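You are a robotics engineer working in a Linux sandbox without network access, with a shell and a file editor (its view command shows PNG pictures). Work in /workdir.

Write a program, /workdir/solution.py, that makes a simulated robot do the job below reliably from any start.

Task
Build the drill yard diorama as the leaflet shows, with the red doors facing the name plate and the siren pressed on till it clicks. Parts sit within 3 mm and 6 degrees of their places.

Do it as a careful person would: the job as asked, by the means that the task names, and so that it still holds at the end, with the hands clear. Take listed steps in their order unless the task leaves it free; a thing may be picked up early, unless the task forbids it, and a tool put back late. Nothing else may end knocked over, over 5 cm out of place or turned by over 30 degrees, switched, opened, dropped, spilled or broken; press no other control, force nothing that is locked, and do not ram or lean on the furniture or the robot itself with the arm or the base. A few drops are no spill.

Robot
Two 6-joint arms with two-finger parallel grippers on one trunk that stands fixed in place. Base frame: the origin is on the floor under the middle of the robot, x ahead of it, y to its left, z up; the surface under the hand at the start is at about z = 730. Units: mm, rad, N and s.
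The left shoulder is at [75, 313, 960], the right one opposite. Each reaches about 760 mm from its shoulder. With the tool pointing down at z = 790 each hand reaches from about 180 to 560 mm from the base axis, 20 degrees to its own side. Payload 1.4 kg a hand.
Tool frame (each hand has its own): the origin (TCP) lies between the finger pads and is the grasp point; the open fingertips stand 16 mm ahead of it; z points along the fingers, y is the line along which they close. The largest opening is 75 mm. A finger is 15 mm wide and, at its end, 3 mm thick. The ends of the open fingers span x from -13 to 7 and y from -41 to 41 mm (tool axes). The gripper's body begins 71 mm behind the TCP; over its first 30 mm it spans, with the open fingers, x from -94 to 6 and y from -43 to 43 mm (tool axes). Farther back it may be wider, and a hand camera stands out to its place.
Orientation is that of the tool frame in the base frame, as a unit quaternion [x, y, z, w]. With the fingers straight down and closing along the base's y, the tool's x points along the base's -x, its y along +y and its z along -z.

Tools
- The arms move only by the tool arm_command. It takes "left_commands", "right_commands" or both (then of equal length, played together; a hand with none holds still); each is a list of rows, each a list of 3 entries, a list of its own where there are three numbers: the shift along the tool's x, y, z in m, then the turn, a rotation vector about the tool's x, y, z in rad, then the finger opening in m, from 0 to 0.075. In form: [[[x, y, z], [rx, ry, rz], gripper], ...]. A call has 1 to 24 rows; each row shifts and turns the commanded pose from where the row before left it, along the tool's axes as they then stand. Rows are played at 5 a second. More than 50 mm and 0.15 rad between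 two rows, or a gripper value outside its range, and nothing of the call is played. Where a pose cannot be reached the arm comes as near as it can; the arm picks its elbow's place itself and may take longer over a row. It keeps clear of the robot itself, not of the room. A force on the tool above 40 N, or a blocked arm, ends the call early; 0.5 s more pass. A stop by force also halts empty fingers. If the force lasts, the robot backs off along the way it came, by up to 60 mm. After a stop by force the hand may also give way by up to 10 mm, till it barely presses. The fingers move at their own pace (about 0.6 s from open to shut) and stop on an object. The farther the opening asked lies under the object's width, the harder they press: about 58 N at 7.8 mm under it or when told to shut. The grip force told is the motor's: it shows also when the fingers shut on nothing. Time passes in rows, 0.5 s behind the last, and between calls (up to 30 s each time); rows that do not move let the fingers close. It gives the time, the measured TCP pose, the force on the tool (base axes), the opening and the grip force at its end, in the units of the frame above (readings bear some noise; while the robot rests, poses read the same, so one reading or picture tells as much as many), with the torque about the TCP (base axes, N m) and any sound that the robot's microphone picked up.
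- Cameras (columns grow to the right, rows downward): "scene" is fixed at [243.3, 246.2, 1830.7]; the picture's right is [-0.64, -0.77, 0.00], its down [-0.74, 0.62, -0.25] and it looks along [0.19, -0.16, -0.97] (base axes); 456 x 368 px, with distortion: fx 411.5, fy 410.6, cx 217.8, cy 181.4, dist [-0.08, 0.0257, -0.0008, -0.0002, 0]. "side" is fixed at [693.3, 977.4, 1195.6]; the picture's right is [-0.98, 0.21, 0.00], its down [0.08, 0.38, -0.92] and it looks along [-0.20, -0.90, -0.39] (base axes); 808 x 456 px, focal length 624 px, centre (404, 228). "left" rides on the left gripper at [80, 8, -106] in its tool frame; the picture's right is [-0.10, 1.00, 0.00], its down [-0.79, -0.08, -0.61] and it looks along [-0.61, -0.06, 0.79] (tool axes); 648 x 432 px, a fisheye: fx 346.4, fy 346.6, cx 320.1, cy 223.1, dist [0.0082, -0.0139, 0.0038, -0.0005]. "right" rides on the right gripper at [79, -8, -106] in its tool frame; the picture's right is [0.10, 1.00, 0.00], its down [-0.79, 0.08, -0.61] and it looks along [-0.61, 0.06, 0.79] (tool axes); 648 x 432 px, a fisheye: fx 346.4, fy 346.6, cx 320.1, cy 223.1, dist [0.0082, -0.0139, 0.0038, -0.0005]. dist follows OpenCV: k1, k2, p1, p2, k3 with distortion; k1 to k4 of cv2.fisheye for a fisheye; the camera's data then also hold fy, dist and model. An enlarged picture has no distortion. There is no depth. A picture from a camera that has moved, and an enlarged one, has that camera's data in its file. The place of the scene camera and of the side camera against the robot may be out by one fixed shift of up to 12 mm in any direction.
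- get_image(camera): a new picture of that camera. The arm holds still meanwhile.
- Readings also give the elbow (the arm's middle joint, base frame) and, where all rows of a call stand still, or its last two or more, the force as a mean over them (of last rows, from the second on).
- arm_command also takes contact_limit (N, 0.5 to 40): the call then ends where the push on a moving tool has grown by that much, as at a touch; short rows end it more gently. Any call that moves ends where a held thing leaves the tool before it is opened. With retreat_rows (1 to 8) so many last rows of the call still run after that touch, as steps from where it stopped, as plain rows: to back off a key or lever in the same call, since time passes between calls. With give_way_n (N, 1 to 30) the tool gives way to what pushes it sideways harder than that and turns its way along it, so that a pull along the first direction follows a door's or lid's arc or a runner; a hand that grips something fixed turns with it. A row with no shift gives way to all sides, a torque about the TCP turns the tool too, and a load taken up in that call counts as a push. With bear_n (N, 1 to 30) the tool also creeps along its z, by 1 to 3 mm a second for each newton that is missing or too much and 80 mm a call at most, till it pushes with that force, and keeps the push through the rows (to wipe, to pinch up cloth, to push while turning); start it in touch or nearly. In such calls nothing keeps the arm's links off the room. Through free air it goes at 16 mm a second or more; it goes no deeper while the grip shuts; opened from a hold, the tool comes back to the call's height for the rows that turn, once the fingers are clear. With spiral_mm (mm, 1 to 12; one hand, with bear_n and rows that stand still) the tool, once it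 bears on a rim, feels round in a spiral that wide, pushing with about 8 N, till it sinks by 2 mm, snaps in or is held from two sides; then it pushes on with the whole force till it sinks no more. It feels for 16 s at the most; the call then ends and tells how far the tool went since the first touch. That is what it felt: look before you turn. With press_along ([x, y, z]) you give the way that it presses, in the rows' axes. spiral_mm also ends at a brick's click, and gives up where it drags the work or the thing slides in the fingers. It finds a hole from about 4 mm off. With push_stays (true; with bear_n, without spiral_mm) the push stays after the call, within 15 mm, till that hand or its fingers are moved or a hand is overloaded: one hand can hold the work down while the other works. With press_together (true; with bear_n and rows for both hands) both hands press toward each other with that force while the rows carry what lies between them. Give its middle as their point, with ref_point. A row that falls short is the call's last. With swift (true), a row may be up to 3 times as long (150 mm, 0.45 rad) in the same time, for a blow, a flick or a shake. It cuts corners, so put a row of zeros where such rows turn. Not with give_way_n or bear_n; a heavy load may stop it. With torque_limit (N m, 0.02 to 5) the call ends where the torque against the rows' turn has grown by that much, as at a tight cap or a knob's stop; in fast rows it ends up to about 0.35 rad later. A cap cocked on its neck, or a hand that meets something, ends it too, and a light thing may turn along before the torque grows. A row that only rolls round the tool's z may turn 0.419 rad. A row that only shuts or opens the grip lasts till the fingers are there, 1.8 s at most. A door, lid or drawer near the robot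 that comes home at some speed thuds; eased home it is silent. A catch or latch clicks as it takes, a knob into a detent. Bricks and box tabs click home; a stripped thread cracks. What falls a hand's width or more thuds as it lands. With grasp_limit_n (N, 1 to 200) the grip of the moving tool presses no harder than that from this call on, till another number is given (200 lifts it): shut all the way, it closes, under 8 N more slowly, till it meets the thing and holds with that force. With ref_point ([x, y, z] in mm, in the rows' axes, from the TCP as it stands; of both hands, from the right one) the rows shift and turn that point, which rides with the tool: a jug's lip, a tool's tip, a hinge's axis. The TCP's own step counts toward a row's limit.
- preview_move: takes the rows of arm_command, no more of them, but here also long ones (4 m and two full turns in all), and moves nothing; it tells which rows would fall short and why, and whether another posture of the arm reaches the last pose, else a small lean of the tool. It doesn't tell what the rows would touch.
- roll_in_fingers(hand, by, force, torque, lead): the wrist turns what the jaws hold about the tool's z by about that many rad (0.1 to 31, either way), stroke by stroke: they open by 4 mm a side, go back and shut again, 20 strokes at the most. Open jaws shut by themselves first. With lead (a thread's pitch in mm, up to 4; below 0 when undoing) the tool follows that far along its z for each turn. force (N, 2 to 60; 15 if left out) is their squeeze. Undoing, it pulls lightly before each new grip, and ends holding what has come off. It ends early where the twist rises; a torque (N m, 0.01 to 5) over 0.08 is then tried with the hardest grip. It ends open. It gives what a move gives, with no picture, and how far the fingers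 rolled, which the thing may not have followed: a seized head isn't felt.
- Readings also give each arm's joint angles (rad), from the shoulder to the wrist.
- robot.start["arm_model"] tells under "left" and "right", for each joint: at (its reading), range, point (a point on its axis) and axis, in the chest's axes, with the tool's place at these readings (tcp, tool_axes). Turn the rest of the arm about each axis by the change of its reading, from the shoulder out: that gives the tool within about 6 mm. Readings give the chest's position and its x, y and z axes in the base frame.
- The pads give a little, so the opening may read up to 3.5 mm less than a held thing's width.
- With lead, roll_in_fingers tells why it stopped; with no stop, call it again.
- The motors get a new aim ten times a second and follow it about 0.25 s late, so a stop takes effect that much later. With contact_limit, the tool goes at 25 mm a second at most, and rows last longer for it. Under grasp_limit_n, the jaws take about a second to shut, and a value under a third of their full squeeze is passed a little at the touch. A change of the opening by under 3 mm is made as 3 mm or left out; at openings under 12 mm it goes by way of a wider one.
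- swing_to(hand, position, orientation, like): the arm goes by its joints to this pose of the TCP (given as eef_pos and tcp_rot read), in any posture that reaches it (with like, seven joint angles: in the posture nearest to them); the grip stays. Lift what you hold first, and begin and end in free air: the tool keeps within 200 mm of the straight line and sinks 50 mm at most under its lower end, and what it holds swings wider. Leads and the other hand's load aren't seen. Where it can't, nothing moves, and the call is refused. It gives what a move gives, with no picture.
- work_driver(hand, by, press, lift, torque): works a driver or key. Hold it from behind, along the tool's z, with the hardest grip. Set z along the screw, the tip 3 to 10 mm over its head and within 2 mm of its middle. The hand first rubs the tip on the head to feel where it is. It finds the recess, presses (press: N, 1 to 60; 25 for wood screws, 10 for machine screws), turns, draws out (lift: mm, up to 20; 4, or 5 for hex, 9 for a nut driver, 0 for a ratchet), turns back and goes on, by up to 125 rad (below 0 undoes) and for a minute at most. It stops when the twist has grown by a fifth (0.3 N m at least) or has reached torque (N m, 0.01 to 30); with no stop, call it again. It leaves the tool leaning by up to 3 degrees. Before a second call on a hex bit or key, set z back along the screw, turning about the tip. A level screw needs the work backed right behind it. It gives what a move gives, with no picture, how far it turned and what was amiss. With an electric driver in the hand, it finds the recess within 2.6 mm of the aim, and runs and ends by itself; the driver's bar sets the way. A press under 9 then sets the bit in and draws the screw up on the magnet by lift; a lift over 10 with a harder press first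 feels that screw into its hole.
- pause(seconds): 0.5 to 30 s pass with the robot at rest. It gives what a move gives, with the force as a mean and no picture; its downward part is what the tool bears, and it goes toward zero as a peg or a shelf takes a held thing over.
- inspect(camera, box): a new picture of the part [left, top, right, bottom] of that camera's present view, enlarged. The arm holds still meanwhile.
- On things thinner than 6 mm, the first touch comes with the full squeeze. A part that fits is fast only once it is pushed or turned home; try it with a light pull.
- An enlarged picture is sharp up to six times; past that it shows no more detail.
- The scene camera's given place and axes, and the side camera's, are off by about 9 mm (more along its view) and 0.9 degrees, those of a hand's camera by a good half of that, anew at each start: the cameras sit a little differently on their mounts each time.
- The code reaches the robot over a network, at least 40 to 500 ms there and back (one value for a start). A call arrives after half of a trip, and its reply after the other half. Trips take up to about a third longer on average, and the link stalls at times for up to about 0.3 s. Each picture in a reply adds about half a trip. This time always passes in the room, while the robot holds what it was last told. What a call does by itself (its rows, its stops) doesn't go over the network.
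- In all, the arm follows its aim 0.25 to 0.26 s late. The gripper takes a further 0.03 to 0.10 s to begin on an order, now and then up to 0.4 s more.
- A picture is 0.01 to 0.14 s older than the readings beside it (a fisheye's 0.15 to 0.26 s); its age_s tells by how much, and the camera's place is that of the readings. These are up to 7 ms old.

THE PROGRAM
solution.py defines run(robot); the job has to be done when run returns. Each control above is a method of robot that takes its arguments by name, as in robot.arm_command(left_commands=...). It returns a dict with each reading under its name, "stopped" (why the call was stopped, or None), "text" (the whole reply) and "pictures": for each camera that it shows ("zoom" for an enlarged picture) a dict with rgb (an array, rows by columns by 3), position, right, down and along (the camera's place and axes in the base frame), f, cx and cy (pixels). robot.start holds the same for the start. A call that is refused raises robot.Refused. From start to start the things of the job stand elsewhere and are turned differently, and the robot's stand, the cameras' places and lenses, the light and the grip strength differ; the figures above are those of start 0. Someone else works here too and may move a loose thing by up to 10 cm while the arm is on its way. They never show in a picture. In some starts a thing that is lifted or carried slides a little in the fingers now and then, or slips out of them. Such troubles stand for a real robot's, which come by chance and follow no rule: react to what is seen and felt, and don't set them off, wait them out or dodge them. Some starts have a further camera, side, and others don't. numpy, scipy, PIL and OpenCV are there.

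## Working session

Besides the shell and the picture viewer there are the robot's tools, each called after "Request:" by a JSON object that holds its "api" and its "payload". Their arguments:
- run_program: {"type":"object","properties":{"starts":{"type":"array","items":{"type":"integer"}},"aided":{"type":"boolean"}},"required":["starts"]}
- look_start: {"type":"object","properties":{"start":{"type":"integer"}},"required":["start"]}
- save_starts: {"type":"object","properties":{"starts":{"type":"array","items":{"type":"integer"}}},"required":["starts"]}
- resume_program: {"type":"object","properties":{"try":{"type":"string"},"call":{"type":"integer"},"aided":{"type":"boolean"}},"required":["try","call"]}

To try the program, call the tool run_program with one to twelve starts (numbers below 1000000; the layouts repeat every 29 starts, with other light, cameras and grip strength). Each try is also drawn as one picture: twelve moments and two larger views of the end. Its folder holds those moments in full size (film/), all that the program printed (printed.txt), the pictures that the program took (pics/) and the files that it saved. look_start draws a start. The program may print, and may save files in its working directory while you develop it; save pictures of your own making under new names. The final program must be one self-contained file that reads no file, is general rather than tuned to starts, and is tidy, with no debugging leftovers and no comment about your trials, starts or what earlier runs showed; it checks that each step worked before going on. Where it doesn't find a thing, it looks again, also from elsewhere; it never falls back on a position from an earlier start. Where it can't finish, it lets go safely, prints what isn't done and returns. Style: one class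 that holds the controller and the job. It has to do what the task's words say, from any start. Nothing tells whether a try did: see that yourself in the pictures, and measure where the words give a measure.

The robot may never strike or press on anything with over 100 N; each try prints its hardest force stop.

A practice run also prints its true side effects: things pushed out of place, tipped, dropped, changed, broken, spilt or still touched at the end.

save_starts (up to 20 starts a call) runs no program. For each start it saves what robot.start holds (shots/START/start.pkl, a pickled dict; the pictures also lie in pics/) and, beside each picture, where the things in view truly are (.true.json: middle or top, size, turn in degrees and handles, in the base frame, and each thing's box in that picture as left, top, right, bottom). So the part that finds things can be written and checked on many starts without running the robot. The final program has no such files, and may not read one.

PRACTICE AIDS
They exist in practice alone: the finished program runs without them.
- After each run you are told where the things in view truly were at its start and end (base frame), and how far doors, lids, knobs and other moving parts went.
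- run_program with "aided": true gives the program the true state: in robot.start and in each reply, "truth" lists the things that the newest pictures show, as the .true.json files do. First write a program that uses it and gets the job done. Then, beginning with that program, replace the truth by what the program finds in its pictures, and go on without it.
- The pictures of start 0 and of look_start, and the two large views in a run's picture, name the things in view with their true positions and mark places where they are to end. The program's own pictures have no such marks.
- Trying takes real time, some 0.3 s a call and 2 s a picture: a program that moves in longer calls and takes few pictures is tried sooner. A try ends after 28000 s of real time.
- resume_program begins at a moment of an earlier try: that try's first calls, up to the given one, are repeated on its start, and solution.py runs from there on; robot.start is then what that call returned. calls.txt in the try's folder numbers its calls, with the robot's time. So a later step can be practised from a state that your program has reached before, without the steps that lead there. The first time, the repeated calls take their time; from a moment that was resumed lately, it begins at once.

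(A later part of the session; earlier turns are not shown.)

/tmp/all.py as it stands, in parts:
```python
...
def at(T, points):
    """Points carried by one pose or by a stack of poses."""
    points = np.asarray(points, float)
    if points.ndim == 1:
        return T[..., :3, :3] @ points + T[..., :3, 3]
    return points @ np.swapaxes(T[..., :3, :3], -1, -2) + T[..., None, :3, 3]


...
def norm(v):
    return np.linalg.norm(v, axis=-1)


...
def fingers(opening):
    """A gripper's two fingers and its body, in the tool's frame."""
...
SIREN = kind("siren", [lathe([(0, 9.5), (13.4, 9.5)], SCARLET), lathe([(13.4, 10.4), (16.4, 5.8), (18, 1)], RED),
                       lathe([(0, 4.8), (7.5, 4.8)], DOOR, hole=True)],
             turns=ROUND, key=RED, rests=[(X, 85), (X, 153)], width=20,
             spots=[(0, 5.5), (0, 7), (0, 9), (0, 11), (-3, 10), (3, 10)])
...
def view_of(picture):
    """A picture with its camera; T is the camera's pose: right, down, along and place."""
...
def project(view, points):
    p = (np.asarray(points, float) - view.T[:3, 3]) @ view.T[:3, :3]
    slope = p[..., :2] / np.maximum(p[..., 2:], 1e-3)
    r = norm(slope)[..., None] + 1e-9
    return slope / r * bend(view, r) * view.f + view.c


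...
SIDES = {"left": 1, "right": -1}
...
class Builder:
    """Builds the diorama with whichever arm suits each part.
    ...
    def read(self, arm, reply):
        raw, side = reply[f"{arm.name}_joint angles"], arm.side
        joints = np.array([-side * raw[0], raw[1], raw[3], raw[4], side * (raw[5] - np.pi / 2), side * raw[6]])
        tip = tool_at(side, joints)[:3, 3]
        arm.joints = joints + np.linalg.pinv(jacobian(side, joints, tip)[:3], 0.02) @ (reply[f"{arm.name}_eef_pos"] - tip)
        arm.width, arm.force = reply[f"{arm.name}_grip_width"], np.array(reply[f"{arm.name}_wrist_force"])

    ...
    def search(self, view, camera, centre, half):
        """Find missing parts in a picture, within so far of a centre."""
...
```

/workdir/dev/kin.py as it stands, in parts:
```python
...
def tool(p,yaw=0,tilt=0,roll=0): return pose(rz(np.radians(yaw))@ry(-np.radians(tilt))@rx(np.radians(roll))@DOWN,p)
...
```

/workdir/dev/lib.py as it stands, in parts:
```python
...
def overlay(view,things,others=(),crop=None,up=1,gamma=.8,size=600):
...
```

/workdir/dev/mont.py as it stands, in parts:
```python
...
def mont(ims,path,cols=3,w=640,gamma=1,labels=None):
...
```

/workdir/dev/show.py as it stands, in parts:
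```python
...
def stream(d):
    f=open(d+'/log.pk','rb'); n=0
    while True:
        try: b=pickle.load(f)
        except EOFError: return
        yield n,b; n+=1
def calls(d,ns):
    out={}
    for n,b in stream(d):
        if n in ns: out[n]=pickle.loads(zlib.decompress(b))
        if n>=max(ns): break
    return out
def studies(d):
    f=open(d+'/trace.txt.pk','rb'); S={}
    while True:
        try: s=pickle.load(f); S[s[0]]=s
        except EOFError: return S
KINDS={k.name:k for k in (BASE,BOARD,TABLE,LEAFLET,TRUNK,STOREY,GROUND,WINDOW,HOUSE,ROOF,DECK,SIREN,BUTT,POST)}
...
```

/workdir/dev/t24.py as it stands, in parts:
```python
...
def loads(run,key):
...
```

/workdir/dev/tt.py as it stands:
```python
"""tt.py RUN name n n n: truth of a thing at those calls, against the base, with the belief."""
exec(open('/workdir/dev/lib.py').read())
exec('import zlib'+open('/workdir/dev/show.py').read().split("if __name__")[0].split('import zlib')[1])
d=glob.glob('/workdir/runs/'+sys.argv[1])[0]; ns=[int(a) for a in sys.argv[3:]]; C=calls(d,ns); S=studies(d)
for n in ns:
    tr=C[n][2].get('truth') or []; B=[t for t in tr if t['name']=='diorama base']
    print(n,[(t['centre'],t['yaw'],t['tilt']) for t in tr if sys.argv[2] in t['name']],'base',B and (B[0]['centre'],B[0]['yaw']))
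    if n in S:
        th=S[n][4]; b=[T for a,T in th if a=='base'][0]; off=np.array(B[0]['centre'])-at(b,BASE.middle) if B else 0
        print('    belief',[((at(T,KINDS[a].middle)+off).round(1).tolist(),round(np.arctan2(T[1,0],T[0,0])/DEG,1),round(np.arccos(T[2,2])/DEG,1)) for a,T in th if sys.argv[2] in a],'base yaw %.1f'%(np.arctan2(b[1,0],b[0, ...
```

```bash
cd /workdir && cat dev/t17.py; cat dev/st.py; cat dev/rec.py
```

```text
"""t17 RUN hand from to: commanded against measured joints"""
exec(open('st.py').read())
d='/workdir/runs/'+sys.argv[1]; h=sys.argv[2]; lo,hi=int(sys.argv[3]),int(sys.argv[4]); side=SIDES[h]
arm=Bag(name=h,side=side); cmd=None
for n,b in stream(d):
    if n>hi: break
    name,k,r=pickle.loads(zlib.decompress(b))
    if n==0: Builder.read(None,arm,r); cmd=tool_at(side,arm.joints)
    if name!='arm_command' or h+'_commands' not in k: continue
    for s,w,g in k[h+'_commands']: cmd=cmd@pose(turn(w),np.array(s)*1000)
    Builder.read(None,arm,r)
    if r['stopped']: cmd=tool_at(side,arm.joints)
    if n>=lo: print(n,(arm.joints*1000).round().astype(int),'lead',((joints_for(side,cmd)-arm.joints)*1000).round().astype(int),"dp",(cmd[:3,3]-r[h+"_eef_pos"]).round(0),"tilt %.0f"%(np.arccos(-cmd[2,2])/DEG),arm.force[2],(r["stopped"] or "")[:50])
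exec(open('/workdir/dev/lib.py').read())
exec('import zlib'+open('/workdir/dev/show.py').read().split("if __name__")[0].split('import zlib')[1])
exec(open('/workdir/dev/trace.py').read())
def state(run,n):
    b=Builder.__new__(Builder); restore(b,'/workdir/runs/%s/state_%03d.pk'%(run,n)); return b
"""Recording proxy and replay for development."""
import pickle, time, numpy as np, zlib
class Cap(BaseException): pass
class Rec:
    Cap=Cap
    def __init__(s,robot,sim=1200,real=4000):
        s.r=robot; s.start=robot.start; s.Refused=robot.Refused; s.f=open('log.pk','wb'); s.n=0; s.time=0; s.truth={}; s.put(('start',None,robot.start))
        s.sim=sim+s.time; s.real=time.time()+real
    def put(s,x):
        pickle.dump(zlib.compress(pickle.dumps(x),1),s.f); s.f.flush()
        s.time=x[2].get('time',s.time); s.last=x[2]
    def __getattr__(s,name):
        def call(**k):
            if s.time>s.sim or time.time()>s.real: raise Cap('cap')
            r=getattr(s.r,name)(**k); s.n+=1; s.put((name,k,r)); return r
        return call
def load(d):
    f=open(d+'/log.pk','rb'); L=[]
    while True:
        try: L.append(pickle.loads(zlib.decompress(pickle.load(f))))
        except EOFError: return L
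```

```bash
cd /workdir/dev && python3 t17.py 019_start9 right 280 400 | cut -c1-130
```

```text
280 [ 481  565 1231 1144   98  -87] lead [  5  17 -18  -7 -18  29] dp [ 6.  1. -3.] tilt 13 -1.1 
281 [1224 1069  719 1081 -460 1997] lead [  0  40 -68  12 -12   7] dp [4. 7. 0.] tilt 31 0.3 
282 [1227 1351  548 1070 -462 1995] lead [ -3  38 -47  12  -9   8] dp [ 3.  0. -7.] tilt 29 0.9 
285 [1210 1379  522 1059 -468 2018] lead [ -4  32 -27   7 -21   5] dp [ 4. -3. -8.] tilt 30 0.1 
288 [1214 1380  461 1099 -460 2018] lead [ -2 -38  49 -13  14  -4] dp [-1. -1.  6.] tilt 28 -1.2 
291 [1216 1399  480 1100 -461 2018] lead [  0  32 -30  13  -1  -4] dp [-0. -2. -9.] tilt 28 -0.1 
294 [1215 1374  482 1101 -459 2018] lead [  3 -21 -13  13  -5  -4] dp [ 0.  4. 16.] tilt 29 -0.5 
297 [1216 1395  485 1094 -461 2018] lead [  0  27 -15   3  -1  -4] dp [ -1.  -2. -11.] tilt 28 0.6 
300 [1216 1397  456 1122 -459 2018] lead [  2 -41  18  -9  -5  -4] dp [ 1.  4. 19.] tilt 29 -1.2 
303 [1216 1402  419 1131 -459 2004] lead [  2 -10  25 -20  -3  -7] dp [-0.  0. -1.] tilt 29 0.0 
306 [1216 1424  437 1108 -469 2004] lead [  2  36 -29  15   7   0] dp [ -3.  -2. -13.] tilt 28 2.5 
309 [1219 1380  502 1076 -476 1998] lead [  9 -25 -12   0 -18  -6] dp [-0.  7. 20.] tilt 31 -0.7 
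312 [1218 1379  504 1072 -466 2000] lead [  2   1 -21  11  10   0] dp [-1.  3.  4.] tilt 28 -0.4 
315 [1218 1378  508 1070 -476 2005] lead [  2   1 -22  16 -17  10] dp [1. 1. 7.] tilt 30 -1.4 
318 [1220 1385  478 1095 -476 2004] lead [ 0 -6 11 -6 16  2] dp [-2.  1. -1.] tilt 28 0.1 
321 [1219 1384  482 1091 -475 2002] lead [  3  39 -22   2  -2 -13] dp [ -2.  -2. -15.] tilt 29 0.1 
324 [1217 1405  478 1090 -476 2005] lead [  3  23 -15   8  -1  10] dp [-2. -1. -9.] tilt 29 0.9 
327 [1218 1407  447 1108 -475 2005] lead [  1 -43  12  -6  -2  14] dp [ 2.  6. 21.] tilt 30 -0.3 
330 [1218 1428  433 1112 -475 2004] lead [ 2 19 -4 -8 -2  2] dp [-1. -0. -9.] tilt 29 0.2 
333 [1214 1380  499 1077 -469 2004] lead [ -3 -33  -5  -5  12   2] dp [ 2.  7. 19.] tilt 29 -0.7 
336 [1216 1379  504 1074 -471 2005] lead [  2  -3 -24  13 -22   1] dp [ 3.  2. 11.] tilt 30 0.0 
339 [1218 1381  490 1082 -478 2005] lead [  1  -8  -5   7 -17   1] dp [2. 0. 7.] tilt 30 -0.4 
342 [1219 1378  495 1079 -475 2005] lead [  2  -2 -24  19  14   1] dp [-2.  3.  6.] tilt 29 -0.6 
345 [1220 1385  482 1103 -476 2005] lead [ 2 23 -6 -1 -2  2] dp [ -2.  -1. -11.] tilt 29 0.2 
348 [1221 1399  454 1107 -475 2004] lead [  3  14   9 -17  -3   2] dp [ -1.  -0. -10.] tilt 29 0.7 
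351 [1221 1392  472 1096 -476 2000] lead [  3  -3 -13   6  -2 -13] dp [-1.  2.  6.] tilt 29 -0.1 
354 [1220 1398  461 1093 -475 2000] lead [  3  28 -11  -2  -3   0] dp [ -2.  -1. -12.] tilt 29 1.1 
357 [1215 1388  469 1085 -469 2004] lead [  0 -45  22 -16  12   8] dp [ 1.  6. 19.] tilt 29 -0.7 
360 [1218 1387  477 1084 -471 2004] lead [  2  30 -22  14 -24  -1] dp [ 1. -4. -8.] tilt 30 1.0 
363 [1221 1399  473 1088 -478 2004] lead [  3  25  -9  12 -21  -1] dp [ -1.  -5. -10.] tilt 30 0.2 
366 [1221 1410  429 1108 -478 2004] lead [  4 -18  30   0  -4  -1] dp [-3. -2.  1.] tilt 29 -0.1 
369 [1222 1409  441 1106 -478 1998] lead [  5  -6  14  -2  -5 -13] dp [-2. -1. -1.] tilt 29 -0.4 
372 [1222 1411  459 1102 -478 1993] lead [  5  -8   6   0  -5 -11] dp [-2.  1.  3.] tilt 29 0.1 
375 [1222 1419  381 1144 -479 1993] lead [  5 -51  69 -33  -5  -1] dp [-2.  2. 10.] tilt 30 -0.7 
378 [1223 1475  341 1144 -480 1993] lead [  4   7  31 -12  -4  -1] dp [ -3.  -4. -12.] tilt 29 0.4 
381 [1219 1370  514 1059 -479 1995] lead [ -1 -30   2  -7  15  10] dp [ 0.  6. 15.] tilt 29 0.2 
384 [1223 1382  501 1070 -482 1995] lead [  2  17   1  -2 -20  -1] dp [ 0. -3. -8.] tilt 30 0.8 
387 [1223 1376  511 1065 -485 1993] lead [  5  -3 -22  14 -22   1] dp [ 1.  2. 10.] tilt 31 0.2 
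390 [1224 1379  506 1073 -492 1993] lead [  5 -13  -6   9 -17  -1] dp [-0.  2. 11.] tilt 31 -0.3 
393 [1225 1388  506 1075 -492 1993] lead [  4  25 -11  -1  -2  -1] dp [ -2.  -1. -10.] tilt 30 -0.1 
396 [1225 1383  547 1036 -494 1993] lead [  5  -4  19 -25  -1  -1] dp [-2.  3. -2.] tilt 30 0.3 
399 [1213 1387  527 1052 -462 1998] lead [ -2 -13   8 -15  30  14] dp [-1.  5.  3.] tilt 27 0.4 
```

```bash
cd /workdir/dev && ls ../runs | tail -22 | tr '\n' ' '; cat > t30.py <<'E'
"""per put: elbow angle and how the nudges went"""
exec(open('st.py').read())
import glob,re
rows=[]
for d in sorted(glob.glob('/workdir/runs/'+sys.argv[1])):
    L=open(d+'/trace.txt').read().split('\n'); puts=[]; cur=None
    for l in L:
        w=l.split()
        if len(w)<3 or not w[0].isdigit(): continue
        if w[2]=='put': cur=Bag(n=int(w[0]),hand=w[3],name=w[4],miss=[],low=0,aim=None,tilt=0,to='',ok=False); puts.append(cur)
        elif w[2]=='pick': cur=None
        elif cur is None: continue
        elif w[2]=='->': cur.tilt=w[-1]; cur.to=w[3]
        elif w[2]=='aim' and cur.aim is None: cur.aim=int(w[0])
        elif w[2]=='miss' and not cur.low: cur.miss.append(float(re.search(r'\] ([\d.]+) step',l).group(1)))
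        elif w[2]=='lower': cur.low+=1
        elif w[2]=='SEATED': cur.ok=True
    want={p.aim+1:p for p in puts if p.aim}
    for n,b in stream(d):
        if n in want:
            name,k,r=pickle.loads(zlib.decompress(b)); p=want[n]; arm=Bag(name=p.hand,side=SIDES[p.hand]); Builder.read(None,arm,r)
            rows.append((arm.joints[2],d[-11:],p,arm.joints))
for e,d,p,j in sorted(rows,key=lambda r:r[0]): print('%.2f'%e,d,p.n,p.name[:6],p.to[:5],p.tilt,'aims',len(p.miss),'last',p.miss[-1:] ,'L',p.low,'ok'*p.ok)
E
python3 t30.py '01[789]_*'
```

```text
014_start14 014_start4 014_start7 014_start9 016_start0 016_start12 016_start21 016_start4 016_start8 016_start9 017_start12 017_start4 017_start8 017_start9 018_start12 018_start4 018_start8 018_start9 019_start0 019_start3 019_start4 019_start9 0.52 /019_start9 279 lanter base 30 aims 7 last [5.4] L 5 ok
0.57 /019_start3 256 pump base 44 aims 5 last [1.2] L 1 ok
0.57 /019_start0 34 water base 21 aims 7 last [5.6] L 2 ok
0.61 /019_start3 98 water base 28 aims 4 last [1.8] L 3 
0.67 018_start12 243 lanter base 30 aims 6 last [0.9] L 1 ok
0.69 /018_start8 159 roof pump 8 aims 7 last [3.9] L 1 ok
0.70 /017_start4 35 water base 1 aims 2 last [1.0] L 1 ok
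0.71 /019_start4 35 water base 0 aims 2 last [1.2] L 1 ok
0.73 /018_start4 34 water base 0 aims 2 last [1.2] L 2 ok
0.75 /017_start4 85 pump base 23 aims 3 last [1.8] L 1 ok
0.75 /019_start4 83 pump base 23 aims 3 last [1.7] L 1 ok
0.76 /018_start8 305 siren roof 16 aims 0 last [] L 0 
0.77 /018_start8 336 siren roof 15 aims 2 last [1.7] L 1 ok
0.78 /018_start4 97 pump base 24 aims 4 last [1.2] L 1 ok
0.80 /018_start8 267 roof windo 15 aims 4 last [1.9] L 2 ok
0.83 /019_start3 190 water base 46 aims 2 last [1.5] L 1 ok
0.96 /018_start8 247 window windo 14 aims 1 last [1.0] L 1 ok
1.00 /019_start3 36 water base 28 aims 5 last [0.7] L 2 
1.00 /019_start9 34 water base 0 aims 3 last [1.5] L 1 ok
1.01 /017_start9 35 water base 1 aims 5 last [1.9] L 1 ok
1.04 /019_start4 265 siren roof 22 aims 2 last [1.2] L 5 
1.05 /019_start4 236 siren roof 21 aims 2 last [1.3] L 2 
1.05 /018_start8 216 window groun 15 aims 6 last [1.5] L 1 ok
1.06 /019_start0 148 pump base 8 aims 2 last [1.0] L 2 ok
1.09 018_start12 38 water base 1 aims 1 last [1.4] L 1 ok
1.11 /018_start8 370 lanter base 30 aims 3 last [1.6] L 1 ok
1.12 /017_start4 215 roof windo 9 aims 4 last [1.5] L 1 ok
1.12 018_start12 173 roof windo 7 aims 1 last [0.5] L 1 ok
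1.14 /019_start4 210 roof windo 9 aims 3 last [0.6] L 1 ok
1.15 /019_start4 445 siren roof 49 aims 1 last [1.4] L 1 
1.17 /018_start4 222 roof windo 8 aims 2 last [1.6] L 1 ok
1.18 018_start12 64 pump base 23 aims 4 last [1.8] L 1 ok
1.19 017_start12 42 water base 1 aims 1 last [1.1] L 1 ok
1.20 /018_start4 138 roof pump 24 aims 1 last [1.3] L 1 ok
1.20 /017_start4 109 roof pump 1 aims 3 last [1.3] L 1 ok
1.20 /019_start4 109 roof pump 0 aims 3 last [1.5] L 2 ok
1.22 018_start12 196 siren roof 16 aims 3 last [1.0] L 1 ok
1.25 018_start12 153 window windo 7 aims 1 last [1.0] L 1 ok
1.29 /019_start3 165 water board 15 aims 1 last [1.4] L 1 
1.32 017_start12 69 pump base 32 aims 7 last [2.1] L 6 
1.38 /019_start9 241 siren roof 11 aims 3 last [0.6] L 1 ok
1.38 /019_start4 137 ground base 1 aims 5 last [1.3] L 1 ok
1.41 017_start12 154 pump base 33 aims 2 last [0.6] L 6 
1.41 /018_start4 180 window groun 38 aims 1 last [1.3] L 1 ok
1.41 /017_start4 132 ground base 0 aims 3 last [0.8] L 2 ok
1.41 /017_start4 172 window groun 38 aims 2 last [0.7] L 1 ok
1.42 /018_start8 192 ground base 16 aims 3 last [1.5] L 1 ok
1.42 /019_start9 213 roof windo 1 aims 3 last [0.9] L 1 ok
1.43 /018_start4 158 ground base 1 aims 1 last [1.4] L 1 ok
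1.45 017_start12 221 pump base 36 aims 2 last [1.2] L 6 
1.45 /019_start9 105 pump base 14 aims 1 last [1.0] L 1 ok
1.46 /017_start9 213 roof windo 0 aims 3 last [1.3] L 1 ok
1.48 017_start12 284 pump base 38 aims 6 last [1.6] L 6 
1.48 /017_start9 93 pump base 16 aims 1 last [1.1] L 1 ok
1.49 018_start12 112 ground base 7 aims 1 last [0.6] L 1 ok
1.49 /017_start4 193 window windo 23 aims 2 last [0.6] L 1 ok
1.50 /018_start4 201 window windo 22 aims 2 last [1.4] L 1 ok
1.51 /019_start4 190 window windo 23 aims 1 last [1.5] L 1 ok
1.51 /017_start9 241 siren roof 14 aims 4 last [0.9] L 1 ok
1.51 /017_start9 169 window groun 7 aims 1 last [1.6] L 1 ok
1.52 017_start12 361 pump base 41 aims 2 last [1.4] L 6 
1.52 /019_start9 169 window groun 7 aims 1 last [1.5] L 1 ok
1.54 /019_start9 191 window windo 15 aims 2 last [1.5] L 1 ok
1.55 /017_start9 189 window windo 15 aims 3 last [0.8] L 1 ok
1.56 018_start12 132 window groun 15 aims 1 last [1.1] L 1 ok
1.57 018_start12 91 roof pump 15 aims 2 last [0.8] L 1 ok
1.59 /019_start9 449 lanter base 13 aims 3 last [1.4] L 1 ok
1.61 /019_start9 415 lanter base 17 aims 4 last [1.8] L 1 
1.62 /017_start9 145 ground base 8 aims 2 last [1.6] L 1 ok
1.64 /019_start9 125 roof pump 6 aims 1 last [1.3] L 1 ok
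1.64 /017_start9 114 roof pump 7 aims 3 last [1.8] L 1 ok
1.66 /019_start3 231 pump board 35 aims 3 last [0.8] L 1 
1.69 /018_start8 134 pump base 39 aims 3 last [0.8] L 1 ok
1.72 /019_start9 147 ground base 1 aims 2 last [0.6] L 1 ok
1.78 /018_start8 409 lanter base 16 aims 2 last [1.2] L 1 ok
1.87 018_start12 289 lanter base 16 aims 5 last [1.1] L 1 ok
1.97 /019_start4 166 window groun 38 aims 3 last [0.8] L 1 ok
1.99 /019_start4 414 siren board 26 aims 1 last [1.4] L 1 
2.13 /017_start9 72 pump board 23 aims 1 last [0.6] L 1 
2.14 /018_start8 60 water base 49 aims 2 last [1.2] L 4 ok
2.15 /019_start9 82 pump board 39 aims 2 last [1.0] L 1 
2.18 /018_start8 309 siren board 11 aims 2 last [1.6] L 1 
2.18 /019_start4 366 siren board 2 aims 2 last [1.0] L 1 
2.20 /018_start8 35 water board 1 aims 1 last [1.2] L 1 
2.24 /017_start4 66 pump board 1 aims 1 last [0.8] L 1 
2.24 /019_start4 64 pump board 3 aims 1 last [0.7] L 1 
2.25 /018_start4 78 pump board 0 aims 1 last [1.3] L 1 
2.39 /019_start0 113 pump board 58 aims 2 last [1.7] L 1 
```

```bash
cd /workdir/dev && cat slides.py; cat inhand.py; cat t24.py; cat lib.py
```

```text
"""slides.py RUNGLOB: changes of the believed in-hand pose, with the truth's."""
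exec(open('/workdir/dev/st.py').read())
import re
for d in sorted(glob.glob('/workdir/runs/'+sys.argv[1])):
    L=open(d+'/trace.txt').read().split('\n'); last=None; out=[]
    for l in L:
        w=l.split()
        if len(w)>3 and w[2]=='pick': cur=w[3]+w[4][:2]; last=None
        if len(w)>3 and w[2]=='load':
            v=np.array(re.findall(r'-?\d+\.?\d*',l)[2:9],float)
            if last is not None and (norm(v[1:4]-last[1:4])>1.5 or norm(v[4:7]-last[4:7])>5): out.append('%s@%s d%s a%s s%.2f>%.2f'%(cur,w[0],(v[1:4]-last[1:4]).round(1).tolist(),(v[4:7]-last[4:7]).astype(int).tolist(),last[0],v[0]))
            last=v
    print(d[-11:]); [print('   ',o) for o in out[:16]]
"""inhand.py RUN name from to: believed and true middle of a load in the tool's frame."""
exec(open('/workdir/dev/lib.py').read())
exec('import zlib'+open('/workdir/dev/show.py').read().split("if __name__")[0].split('import zlib')[1])
d=glob.glob('/workdir/runs/'+sys.argv[1])[0]; S=studies(d); ns=[n for n in S if int(sys.argv[3])<=n<=int(sys.argv[4]) and S[n][5]]; C=calls(d,ns); B=None
for n in ns:
    tr=C[n][2].get('truth') or []; B=[t for t in tr if t['name']=='diorama base'] or B; th=S[n][4]; tool=S[n][5][0]
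    if not B: continue
    M=[T for a,T in th if a=='base'][0]@shift(BASE.middle)@spin(Z,-B[0]['yaw']*DEG)@shift(-np.array(B[0]['centre']))
    a,T=min([(a,T) for a,T in th if sys.argv[2] in a],key=lambda x:norm((x[1]-tool)[:3,3])); k=KINDS[a]
    t=min([t for t in tr if NAMES.get(t['name']) is k],key=lambda t:norm(t['centre']-T[:3,3]),default=None)
    print(n,'w %.0f'%S[n][5][1],at(inv(tool)@T,k.middle).round(1),'axis',(inv(tool)@T)[:3,2],'tilt %.0f'%(np.arccos(T[2,2])/DEG),'| true',t and at(inv(tool)@M,t['centre']).round(1),t and t['tilt'])
exec(open('/workdir/dev/st.py').read())
name=sys.argv[1]
def grab(run,ns):
    d='/workdir/runs/'+run; C=calls(d,ns); S=studies(d); out=[]
    for n in ns:
        v=view_of(list(C[n][2]['pictures'].values())[-1]); _,T,f,c,th,tool=S[n][:6]; v.T=T
        i=min([i for i,(a,b) in enumerate(th) if a==name],key=lambda i:norm((th[i][1]-tool[0])[:3,3]))
        out.append([v,th[i][1],[(KINDS[a].form,b) for j,(a,b) in enumerate(th) if j!=i]+[(fingers(round(tool[1])),tool[0])],tool[0]])
    return out
def loads(run,key):
    L=open('/workdir/runs/%s/trace.txt'%run).read().split('\n'); out=[]; cur=None
    for i,l in enumerate(L):
        w=l.split()
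        if len(w)>3 and w[2]=='pick': cur=w[3]; k=0
        if len(w)>3 and w[2]=='load' and cur==key:
            k+=1
            if k<3: out.append(int(w[0]))
    return out
key=name.split()[0]; D=[]
for run in ('018_start8','018_start12','018_start4','017_start9'):
    ns=loads(run,key); print(run,ns)
    if ns: D+=grab(run,ns)
if name=='water butt':
    P=dict(ch=2,h1=13.4,h2=28,rim=34.3,rd=14.8,r=15,hw=.6)
    make=lambda ch,h1,h2,rim,rd,r,hw: shape([lathe([(0,r-ch),(ch,r),(rim,r)],BLUE),lathe([(rim,rd),(rim+(38-rim)*.55,rd*.67),(38,1)],BLUE)]+[lathe([(z-hw,r+.3),(z+hw,r+.3)],IRON) for z in(h1,h2)])
elif name=='siren':
    P=dict(r=9.5,h=13.4,R=10.6,m=16.4,top=18)
    make=lambda r,h,R,m,top: shape([lathe([(0,r),(h,r)],DOOR),lathe([(h,R),(m,5.8),(top,1)],RED),lathe([(0,4.8),(7.5,4.8)],DOOR,hole=True)])
else:
    P=dict(r=7,h=30,c=35.2,s=2.2,g0=79.1,r0=3.7,g1=90,r1=6.7,R=7.5,t=96.3)
    make=lambda r,h,c,s,g0,r0,g1,r1,R,t: shape([lathe([(0,r),(h,r),(c,s)],GREEN,sides=16),lathe([(h,s),(g0,s)],GREEN,sides=16),lathe([(g0,r0),(g1,r1)],GLASS,sides=16),lathe([(g1,R),(t,1.5),(t+.7,1)],GREEN,sides=16)])
K=KINDS[name]
def ev(P,upd=False):
    F=make(**P); s=[]
    for d in D:
        v,T,o,tool=d
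        if upd:
            rs=[(fit(v,[(F,U)],o,at(U,K.middle),spread(1.5,4),260),U) for U in [about(at(T,K.middle),np.r_[0,0,0,tool[:3,1]*sw*DEG])@T for sw in(-8,0,8)]]
            r,U=max(rs,key=lambda x:x[0].match); d[1]=r.motion@U
        else: r=fit(v,[(F,T)],o,at(T,K.middle),spread(.6,1.5),260)
        s.append(r.match)
    if upd: print(np.round(s,2),[round(np.arccos(d[1][2,2])/DEG) for d in D])
    return np.mean(s)
ev(P,True); best=ev(P); print(best)
for st in(.6,.3):
    for k in P:
        for sg in(1,-1):
            while True:
                Q={**P,k:round(P[k]+sg*st*(.5 if P[k]<11 else 1),2)}; e=ev(Q)
                if e>best+.002: P,best=Q,e
                else: break
    ev(P,True); best=ev(P); print(P,best)
F=make(**P); ims=[]
for v,T,o,tool in D[:8]:
    im=overlay(v,[(F,T)],up=2); x,y=(project(v,at(T,K.middle))*2).astype(int); h=int(K.radius*2*v.f[0]/norm(at(T,K.middle)-v.T[:3,3])); im=cv2.copyMakeBorder(im,h,h,h,h,0); ims.append(im[y:y+2*h,x:x+2*h])
mont(ims,'/tmp/s_%s.png'%key,cols=4,w=480)
import sys,glob,pickle,time
sys.path.insert(0,'/workdir/dev')
exec(compile(''.join(open(f).read() for f in sorted(glob.glob('/workdir/src/[a-y]_*.py'))),'/tmp/all.py','exec'))
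open('/tmp/all.py','w').write(''.join(open(f).read() for f in sorted(glob.glob('/workdir/src/[a-y]_*.py'))))
from mont import mont
import kin,tru
np.set_printoptions(precision=2,suppress=True,linewidth=170)
def overlay(view,things,others=(),crop=None,up=1,gamma=.8,size=600):
    e=edge_points(view,list(things),list(others),1,4000)
    im=(255*(view.rgb/255.)**gamma).astype('u1'); u=project(view,e.points)
    if crop and len(u):
        c=(u.min(0)+u.max(0))/2; h=(u.max(0)-u.min(0)).max()*crop/2
        k=size/(2*h); M=np.array([[k,0,size/2-k*c[0]],[0,k,size/2-k*c[1]]])
        im=cv2.warpAffine(im,M,(size,size),flags=cv2.INTER_CUBIC); u=u*k+M[:,2]
    elif up>1:
        im=cv2.resize(im,None,fx=up,fy=up,interpolation=cv2.INTER_CUBIC); u=(u+.5)*up-.5
    for p in u: cv2.circle(im,(int(p[0]*16),int(p[1]*16)),10,(0,255,255),-1,cv2.LINE_AA,4)
    return im
def render(view,things,k=2):
    h,w=view.rgb.shape[:2]; px=np.stack(np.meshgrid(np.arange(0,w,k),np.arange(0,h,k)),-1)
    r=rays_through(view,px).reshape(-1,3)
    return np.vstack([cast(things,view.T[:3,3],r[i:i+20000])[1] for i in range(0,len(r),20000)]).reshape(px.shape[0],-1,3).astype('u1')
NAMES={'tower ground storey':GROUND,'tower window storey':WINDOW,'tower roof deck':DECK,'model pump house':HOUSE,'pump house roof':ROOF,'model water butt':BUTT,'model lantern post':POST,'model siren':SIREN,'diorama base':BASE}
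def world(truth):
    out=[]
    for t in truth:
        if t['name'] in NAMES:
            k=NAMES[t['name']]; R=spin(Z,t['yaw']*DEG)
            if t['tilt']>45: R=R@spin(X,t['tilt']*DEG)
            elif t['tilt']>1:
                c=np.array(t['centre'])-[b for b in truth if b['name']=='diorama base'][0]['centre']
                way=X*np.sign(c[0]) if 160-abs(c[0])<380-abs(c[1]) else Y*np.sign(c[1])
                R=spin(np.cross(Z,way),t['tilt']*DEG)@R
            out.append((k,shift(t['centre'])@R@shift(-k.middle)))
    B=[T for n,T in out if n is BASE][0]@shift(0,0,-9)
    return out+[(BOARD,B),(TABLE,B)]
```

```bash
cd /workdir && awk '$1>=226 && $1<=300' runs/019_start4/trace.txt | cut -c1-190 | grep -v " see " | head -90
```

```text
226   352    misfit [-0.4 -0.1 -1.6] 1.1d
226   352  SEATED roof deck
226   352  pick siren siren
226   352   plan_pick siren siren 
226   352     -> left at [ 278.2 -112.2  727.6] pinch [-2.9 -0.8 10. ] tilt 15 
229   364   reconsider left siren
232   368     miss [-1.4 -0.8 -0.5] [-0.8 -0.1 -0.3] 1.5 step [ 0  0  0  0 -9 -4]
233   371   grip 0 -> 19.2
236   373     load 0.32 [ 2.2  0.8 13. ] axis [-36   2 -93] anchor [ 2.3  0.  13.3]
236   373  put left siren
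236   373   plan_put left siren
236   373     -> roof deck [487.8 161.8 920.2] tilt 21
240   383     load 0.21 [ 2.2  0.7 13. ] axis [-39   2 -92] anchor [ 2.2  0.7 13. ]
240   383   aim left 
243   387      load 0.19 [ 2.2  0.7 13. ] axis [-37   1 -93] anchor [ 2.2  0.7 13. ]
243   387      miss [ 1.5 -1.3 -0.8] [-1.1  0.4  0. ] 4.5 step [ 0  0  0 -7 -4  0]
246   390      load 0.20 [ 2.2  0.7 13. ] axis [-39   1 -92] anchor [ 2.2  0.7 13. ]
246   390      miss [ 0.2  0.5 -0.8] [ 0.3 -0.  -0. ] 1.3 step [0 0 0 0 3 0]
246   390   lower left 
249   393      load 0.20 [ 2.1  0.7 12.9] axis [-39   2 -92] anchor [ 2.2  0.7 13. ]
249   393      misfit [ 1.1 -1.4 12.6] 0.6d
249   393   aim left 
252   395      load 0.19 [ 2.1  0.7 12.9] axis [-39   1 -92] anchor [ 2.2  0.7 13. ]
252   395      miss [-0.8  0.8 -0.8] [ 0.2  0.3 -0. ] 2.4 step [  0   0   0   0   0 -18]
255   398      load 0.20 [ 2.2  0.7 12.9] axis [-38   1 -93] anchor [ 2.2  0.7 13. ]
255   398      miss [-0.2 -0.2 -1. ] [-0.6  0.5  0. ] 0.9 step [0 0 0 0 0 0]
255   398   lower left 
258   401      load 0.20 [ 2.1  0.6 12.8] axis [-36   2 -93] anchor [ 2.2  0.7 13. ]
258   401      misfit [ 0.2 -0.3 13.2] 1.5d
258   401      miss [ -0.9  -0.2 -15.1] [-1.   1.1  0. ] 18.9 step [  0   0  59 -50  -4   0]
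259   404      F [ 0.6 -0.7  5. ] [489.  159.4 950. ]
261   404      load 0.14 [ 1.4  0.2 11.3] axis [-27   4 -96] anchor [ 2.2  0.7 13. ]
261   404      misfit [ 1.7  0.2 13.2] 8.2d
261   404      miss [ -3.5  -1.5 -14.2] [-3.8  7.2  0. ] 19.6 step [  40   92 -112   98 -111  -22]
264   408      load 0.24 [ 2.6  0.3 16.4] axis [ 37   2 -93] anchor [ 2.6  0.3 16.4]
264   408      misfit [7.4 3.9 9. ] 39.4d
264   408   aim left 
264   408   !! RuntimeError('the left arm does not reach that far')
264   408  withdraw left
265   412  withdraw right
265   412  put left siren
265   412   plan_put left siren
265   412     -> roof deck [488.1 161.8 919.5] tilt 22
269   420     load 0.33 [ 1.3  0.1 19.1] axis [ 43  -3 -90] anchor [ 1.5  0.1 18.1]
269   420   aim left 
272   423      load 0.32 [ 1.4  0.1 18.9] axis [ 44  -4 -90] anchor [ 1.5  0.1 18.1]
272   423      miss [ 0.2 -1.9 -0.2] [ 0.7 -0.2 -0. ] 4.2 step [ 0  0  0 -5 -9  0]
275   426      load 0.32 [ 1.4  0.1 18.9] axis [ 43  -3 -90] anchor [ 1.5  0.1 18.1]
275   426      miss [-0.3 -0.3  0.8] [ 0.9 -0.2 -0. ] 1.2 step [0 0 0 0 0 3]
275   426   lower left 
278   429      load 0.31 [ 1.3  0.1 18.9] axis [ 44  -3 -90] anchor [ 1.5  0.1 18.1]
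278   429      misfit [ 0.5 -0.   6.1] 1.1d
278   429      miss [-0.5  0.  -8.8] [ 0.6 -1.  -0. ] 11.0 step [  0   0  35 -34   0   8]
279   432      F [ 0.7 -2.3  5.2] [486.4 156.2 951.1]
281   432      load 0.32 [ 1.6  0.1 18.4] axis [ 43  -3 -90] anchor [ 1.5  0.1 18.1]
281   432      misfit [1.6 1.4 7.6] 1.5d
281   432   aim left 
284   435      load 0.32 [ 1.1  0.1 19.2] axis [ 44  -2 -90] anchor [ 1.5  0.1 18.1]
284   435      miss [0.6 1.6 0.7] [-0.1 -0.8 -0. ] 3.7 step [ 0  0  0  0 11  8]
287   438      load 0.32 [ 1.5  0.1 18.6] axis [ 43  -3 -90] anchor [ 1.5  0.1 18.1]
287   438      miss [ 0.1 -0.5 -1.8] [-0.5  0.8  0. ] 1.7 step [ 0  4  0  0 -3 -9]
287   438   lower left 
290   441      load 0.31 [ 1.5  0.1 18.6] axis [ 44  -3 -90] anchor [ 1.5  0.1 18.1]
290   441      misfit [0.  0.6 7.5] 1.0d
290   441      miss [ -0.   -0.6 -10.1] [-0.9  0.1  0. ] 12.6 step [  0   0  38 -40  -4   3]
291   444      F [-0.1 -2.1  5.7] [485.  155.2 950.7]
293   444      load 0.31 [ 1.6  0.1 18.3] axis [ 44  -3 -90] anchor [ 1.5  0.1 18.1]
293   444      misfit [0.1 1.5 8.2] 2.3d
293   444      miss [ -0.1  -1.5 -10.7] [-2.   1.1  0. ] 13.7 step [ 10   0  23 -31 -38 -13]
294   447      F [ 0.8 -3.1  5.9] [485.3 155.1 951. ]
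296   447      load 0.32 [ 1.5  0.1 18.6] axis [ 44  -3 -90] anchor [ 1.5  0.1 18.1]
296   447      misfit [0.4 1.1 8.2] 2.1d
296   447   aim left 
299   450      load 0.25 [ 0.3 -0.1 19.3] axis [ 42   0 -91] anchor [ 0.4 -0.1 19.7]
299   450      miss [0.6 0.9 2.8] [-1.7 -0.9  0. ] 3.0 step [ 0 -6  0  0  6  5]
```

```bash
cd /workdir/dev && python3 tt.py 019_start4 siren 0 227 229 231 236 240 264 269 | cut -c1-200; python3 inhand.py 019_start4 siren 229 275; grep -n -i "siren" ../runs/019_start4/trace.txt | head -12 | cut -c1-220; sed -n '/^226 /,/^236 /p' ../runs/019_start4/trace.txt | cut -c1-200; cat show.py | tail -25
```

```text
0 [([285.0, -104.0, 740.0], -89.0, 86)] base ([462.0, 103.0, 750.0], -90.0)
227 [([285.0, -104.0, 740.0], -89.0, 86)] base ([462.0, 103.0, 750.0], -90.0)
229 [([285.0, -104.0, 740.0], -89.0, 86)] base ([462.0, 103.0, 750.0], -90.0)
    belief [([281.0, -98.3, 745.1], np.float64(-1.0), np.float64(4.0))] base yaw -91.8
231 [([285.0, -104.0, 740.0], -89.0, 86)] base ([462.0, 103.0, 750.0], -90.0)
236 [([285.0, -103.0, 762.0], -81.0, 86)] base ([462.0, 103.0, 750.0], -90.0)
    belief [([281.3, -96.8, 768.3], np.float64(-0.7), np.float64(8.8))] base yaw -91.7
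240 [([487.0, 170.0, 957.0], 126.0, 75)] base ([462.0, 103.0, 750.0], -90.0)
    belief [([488.2, 168.9, 960.3], np.float64(-152.0), np.float64(2.4))] base yaw -91.8
264 [([492.0, 176.0, 942.0], 134.0, 101)] base ([462.0, 103.0, 750.0], -90.0)
    belief [([494.5, 175.1, 940.4], np.float64(-157.3), np.float64(39.3))] base yaw -91.7
269 [([484.0, 171.0, 957.0], -19.0, 141)] base ([462.0, 103.0, 750.0], -90.0)
    belief [([490.0, 173.6, 953.7], np.float64(44.1), np.float64(5.0))] base yaw -91.7
229 w 42 [ 4.   1.5 38. ] axis [-0.3  -0.06 -0.95] tilt 4 | true [ 2.8  1.1 42.4] 86
232 w 42 [ 2.2  0.5 14. ] axis [-0.26 -0.01 -0.97] tilt 5 | true [ 0.8 -0.8 18.5] 86
235 w 19 [ 2.3  0.  13.3] axis [-0.25  0.   -0.97] tilt 4 | true [ 0.8  0.6 18.5] 86
236 w 19 [ 2.2  0.8 13. ] axis [-0.36  0.02 -0.93] tilt 9 | true [ 0.8  0.6 18.5] 86
239 w 19 [ 2.2  0.8 13. ] axis [-0.36  0.02 -0.93] tilt 1 | true [ 1.6 -0.8 16.6] 75
240 w 19 [ 2.2  0.7 13. ] axis [-0.39  0.02 -0.92] tilt 2 | true [ 1.6 -0.8 16.9] 75
242 w 19 [ 2.2  0.7 13. ] axis [-0.39  0.02 -0.92] tilt 1 | true [ 0.9 -0.2 17.2] 74
243 w 19 [ 2.2  0.7 13. ] axis [-0.37  0.01 -0.93] tilt 1 | true [ 0.9 -0.2 17.1] 74
245 w 19 [ 2.2  0.7 13. ] axis [-0.37  0.01 -0.93] tilt 1 | true [ 1.6 -0.  16.7] 74
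246 w 19 [ 2.2  0.7 13. ] axis [-0.39  0.01 -0.92] tilt 0 | true [ 1.6 -0.1 16.7] 74
248 w 19 [ 2.2  0.7 13. ] axis [-0.39  0.01 -0.92] tilt 0 | true [ 2.  -0.2 15.9] 74
249 w 19 [ 2.1  0.7 12.9] axis [-0.39  0.02 -0.92] tilt 0 | true [ 1.9 -0.2 15.9] 74
251 w 19 [ 2.1  0.7 12.9] axis [-0.39  0.02 -0.92] tilt 0 | true [ 1.6  0.3 16.6] 74
252 w 19 [ 2.1  0.7 12.9] axis [-0.39  0.01 -0.92] tilt 0 | true [ 1.6  0.2 16.6] 74
254 w 19 [ 2.1  0.7 12.9] axis [-0.39  0.01 -0.92] tilt 0 | true [ 1.2 -0.2 17. ] 74
255 w 19 [ 2.2  0.7 12.9] axis [-0.38  0.01 -0.93] tilt 1 | true [ 1.1 -0.1 17. ] 74
257 w 19 [ 2.2  0.7 12.9] axis [-0.38  0.01 -0.93] tilt 1 | true [ 1.3  0.  16.3] 76
258 w 19 [ 2.1  0.6 12.8] axis [-0.36  0.02 -0.93] tilt 1 | true [ 1.2  0.  16.3] 76
260 w 19 [ 2.1  0.6 12.8] axis [-0.36  0.02 -0.93] tilt 2 | true [ 1.2 -0.9 15.5] 94
261 w 19 [ 1.4  0.2 11.3] axis [-0.27  0.04 -0.96] tilt 8 | true [ 1.2 -1.2 15.6] 94
263 w 19 [ 1.4  0.2 11.3] axis [-0.27  0.04 -0.96] tilt 2 | true [ 1.4 -0.5 15.4] 100
264 w 19 [ 2.6  0.3 16.4] axis [ 0.37  0.02 -0.93] tilt 39 | true [ 1.4 -0.5 15.4] 101
268 w 19 [ 2.6  0.3 16.4] axis [ 0.37  0.02 -0.93] tilt 0 | true [-1.3 -0.3 14.8] 141
269 w 19 [ 1.3  0.1 19.1] axis [ 0.43 -0.03 -0.9 ] tilt 5 | true [-1.3 -0.3 14.7] 141
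271 w 19 [ 1.3  0.1 19.1] axis [ 0.43 -0.03 -0.9 ] tilt 1 | true [-1.  -0.6 14.9] 144
272 w 19 [ 1.4  0.1 18.9] axis [ 0.44 -0.04 -0.9 ] tilt 1 | true [-1.  -0.5 14.9] 144
274 w 19 [ 1.4  0.1 18.9] axis [ 0.44 -0.04 -0.9 ] tilt 1 | true [-1.2 -0.1 14.8] 144
275 w 19 [ 1.4  0.1 18.9] axis [ 0.43 -0.03 -0.9 ] tilt 1 | true [-1.1  0.  14.9] 144
6: 12     5    found ('water butt', [345, -207, 760], 1.0) ('pump house', [481, -303, 758], 0.98) ('roof', [411, -99, 755], 1.0) ('storey', [341, 223, 771], 1.0) ('storey', [608, 420, 772], 1.0) ('storey', [638, 162, 766
73: 68   122    see right base 0.46/185 2.0mm 0.2d; board 0.53/244 0.3mm 0.1d; NO siren 0.18/15 0.1mm 0.0d
77: 70   125    see right base 0.47/183 0.9mm 0.1d; board 0.53/243 0.0mm 0.0d; NO window 0.64/19 0.1mm 0.0d; NO siren 0.14/14 0.0mm 0.0d
125:105   185   see left base 0.32/246 2.6mm 0.4d; roof 0.56/238 0.3mm 0.5d; NO siren 0.21/27 0.2mm 0.1d
321:226   352  pick siren siren
322:226   352   plan_pick siren siren 
324:229   364   see left board 0.73/168 2.4mm 0.4d; siren 0.56/82 1.4mm 9.3d
325:229   364   reconsider left siren
326:232   368   see left board 0.73/156 2.0mm 0.3d; siren 0.54/94 1.2mm 3.8d
332:236   373  put left siren
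333:236   373   plan_put left siren
381:265   412  put left siren
226   352    see left base 0.55/250 1.5mm 0.2d; roof d 0.61/239 1.0mm 0.8d; NO ground 0.30/134 0.1mm 0.0d; NO window 0.24/143 0.2mm 0.0d; NO window 0.28/240 0.3mm 0.0d
226   352    misfit [-0.4 -0.1 -1.6] 1.1d
226   352  SEATED roof deck
226   352  pick siren siren
226   352   plan_pick siren siren 
226   352     -> left at [ 278.2 -112.2  727.6] pinch [-2.9 -0.8 10. ] tilt 15 
229   364   see left board 0.73/168 2.4mm 0.4d; siren 0.56/82 1.4mm 9.3d
229   364   reconsider left siren
232   368   see left board 0.73/156 2.0mm 0.3d; siren 0.54/94 1.2mm 3.8d
232   368     miss [-1.4 -0.8 -0.5] [-0.8 -0.1 -0.3] 1.5 step [ 0  0  0  0 -9 -4]
233   371   grip 0 -> 19.2
235   373   see left board 0.75/172 1.9mm 0.3d
236   373   see left 
    for n,b in stream(d):
        if n in ns: out[n]=pickle.loads(zlib.decompress(b))
        if n>=max(ns): break
    return out
def studies(d):
    f=open(d+'/trace.txt.pk','rb'); S={}
    while True:
        try: s=pickle.load(f); S[s[0]]=s
        except EOFError: return S
KINDS={k.name:k for k in (BASE,BOARD,TABLE,LEAFLET,TRUNK,STOREY,GROUND,WINDOW,HOUSE,ROOF,DECK,SIREN,BUTT,POST)}
if __name__=='__main__':
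    d=glob.glob('/workdir/runs/'+sys.argv[1])[0]; opts=[a for a in sys.argv[2:] if '=' in a]; ns=[int(a) for a in sys.argv[2:] if '=' not in a]
    o=dict(a.split('=') for a in opts); C=calls(d,ns); S=studies(d); ims=[]
    for n in ns:
        name,k,r=C[n]; v=view_of(list(r['pictures'].values())[-1])
        if n in S and 'raw' not in o:
            _,T,f,c,things,tool=S[n][:6]; v.T=T
            th=[(KINDS[a].form,b) for a,b in things if a not in('table','trunk')]
            if tool: th.append((fingers(round(tool[1])),tool[0]))
            im=overlay(v,th,up=2)
        else: im=cv2.resize((255*(v.rgb/255.)**.8).astype('u1'),None,fx=2,fy=2,interpolation=cv2.INTER_CUBIC)
        if 'crop' in o:
            a,b,c_,d_=[2*int(x) for x in o['crop'].split(',')]; im=im[b:d_,a:c_]
        ims.append(im)
    cols=int(o.get('cols',2)); mont(ims,'/tmp/s.png',cols=cols,w=int(o.get('w',1500//cols)),labels=ns)
```

```bash
cd /workdir/dev && python3 show.py 019_start4 229 230 232 236 raw=1 cols=4 w=450
```

```text
(no output)
```

View /tmp/s.png

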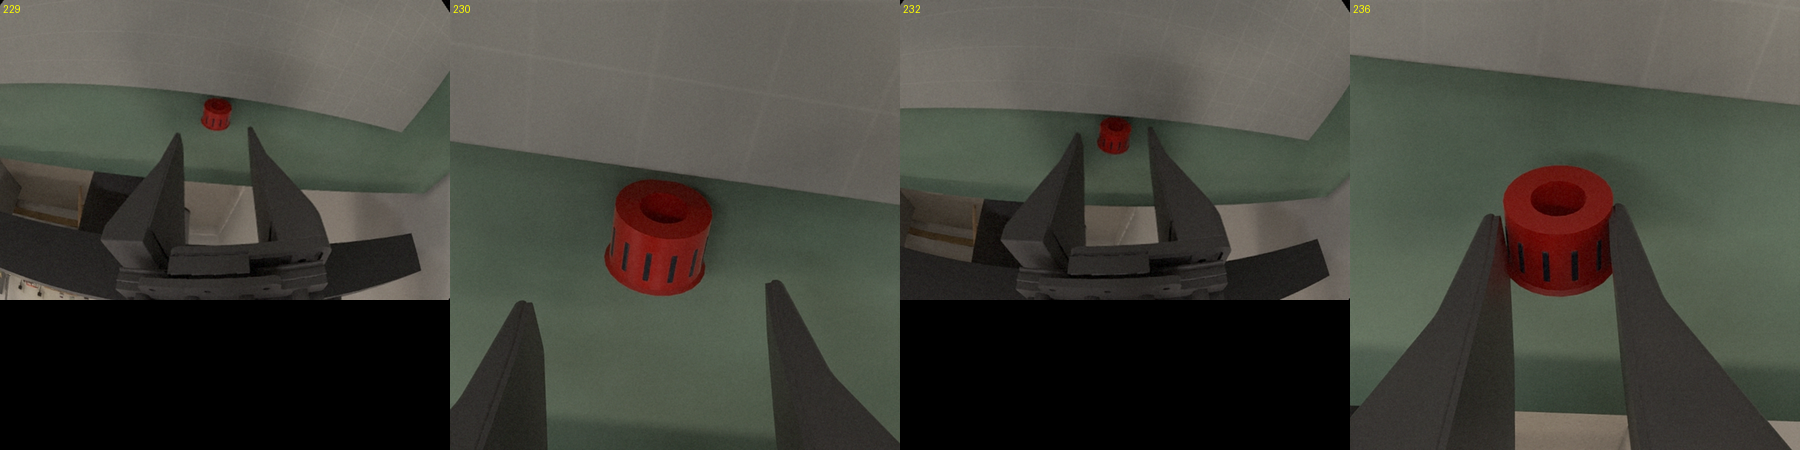

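```bash
cd /workdir/dev && cat > t31.py <<'E'
exec(open('/workdir/dev/st.py').read())
def grab(run,ns,name):
    d='/workdir/runs/'+run; C=calls(d,ns); S=studies(d); out=[]
    for n in ns:
        v=view_of(list(C[n][2]['pictures'].values())[-1]); _,T,f,c,th,tool=S[n][:6]; v.T=T
        i=min([i for i,(a,b) in enumerate(th) if a==name],key=lambda i:norm((th[i][1]-tool[0])[:3,3]))
        out.append([v,th[i][1],[(KINDS[a].form,b) for j,(a,b) in enumerate(th) if j!=i]+[(fingers(round(tool[1])),tool[0])],tool[0],run,n])
    return out
def loads(run,key,most=2):
    L=open('/workdir/runs/%s/trace.txt'%run).read().split('\n'); out=[]; cur=None
    for i,l in enumerate(L):
        w=l.split()
        if len(w)>3 and w[2]=='pick': cur=w[3]; k=0
        if len(w)>3 and w[2]=='load' and cur==key:
            k+=1
            if k<=most: out.append(int(w[0]))
    return out
def crop(v,T,K,things=None,m=1.3):
    im=overlay(v,things,up=2) if things else cv2.resize((255*(v.rgb/255.)**.7).astype('u1'),None,fx=2,fy=2,interpolation=cv2.INTER_CUBIC)
    x,y=(project(v,at(T,K.middle))*2).astype(int); h=int(m*K.radius*2*v.f[0]/norm(at(T,K.middle)-v.T[:3,3])); im=cv2.copyMakeBorder(im,h,h,h,h,0); return im[y:y+2*h,x:x+2*h]
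if __name__=='__main__':
    D=[]
    for run in ('018_start8','018_start12','019_start9','017_start9','019_start4'):
        ns=loads(run,'siren'); print(run,ns); D+=grab(run,ns,'siren')
    mont([crop(d[0],d[1],SIREN,m=1) for d in D],'/tmp/s.png',cols=6,w=300,labels=[d[4][-6:]+' %d'%d[5] for d in D])
E
python3 t31.py
```

```text
018_start8 [305, 308, 336, 339]
018_start12 [196, 199]
019_start9 [241, 245]
017_start9 [241, 245]
019_start4 [236, 240, 414, 417, 445, 449, 482]
```

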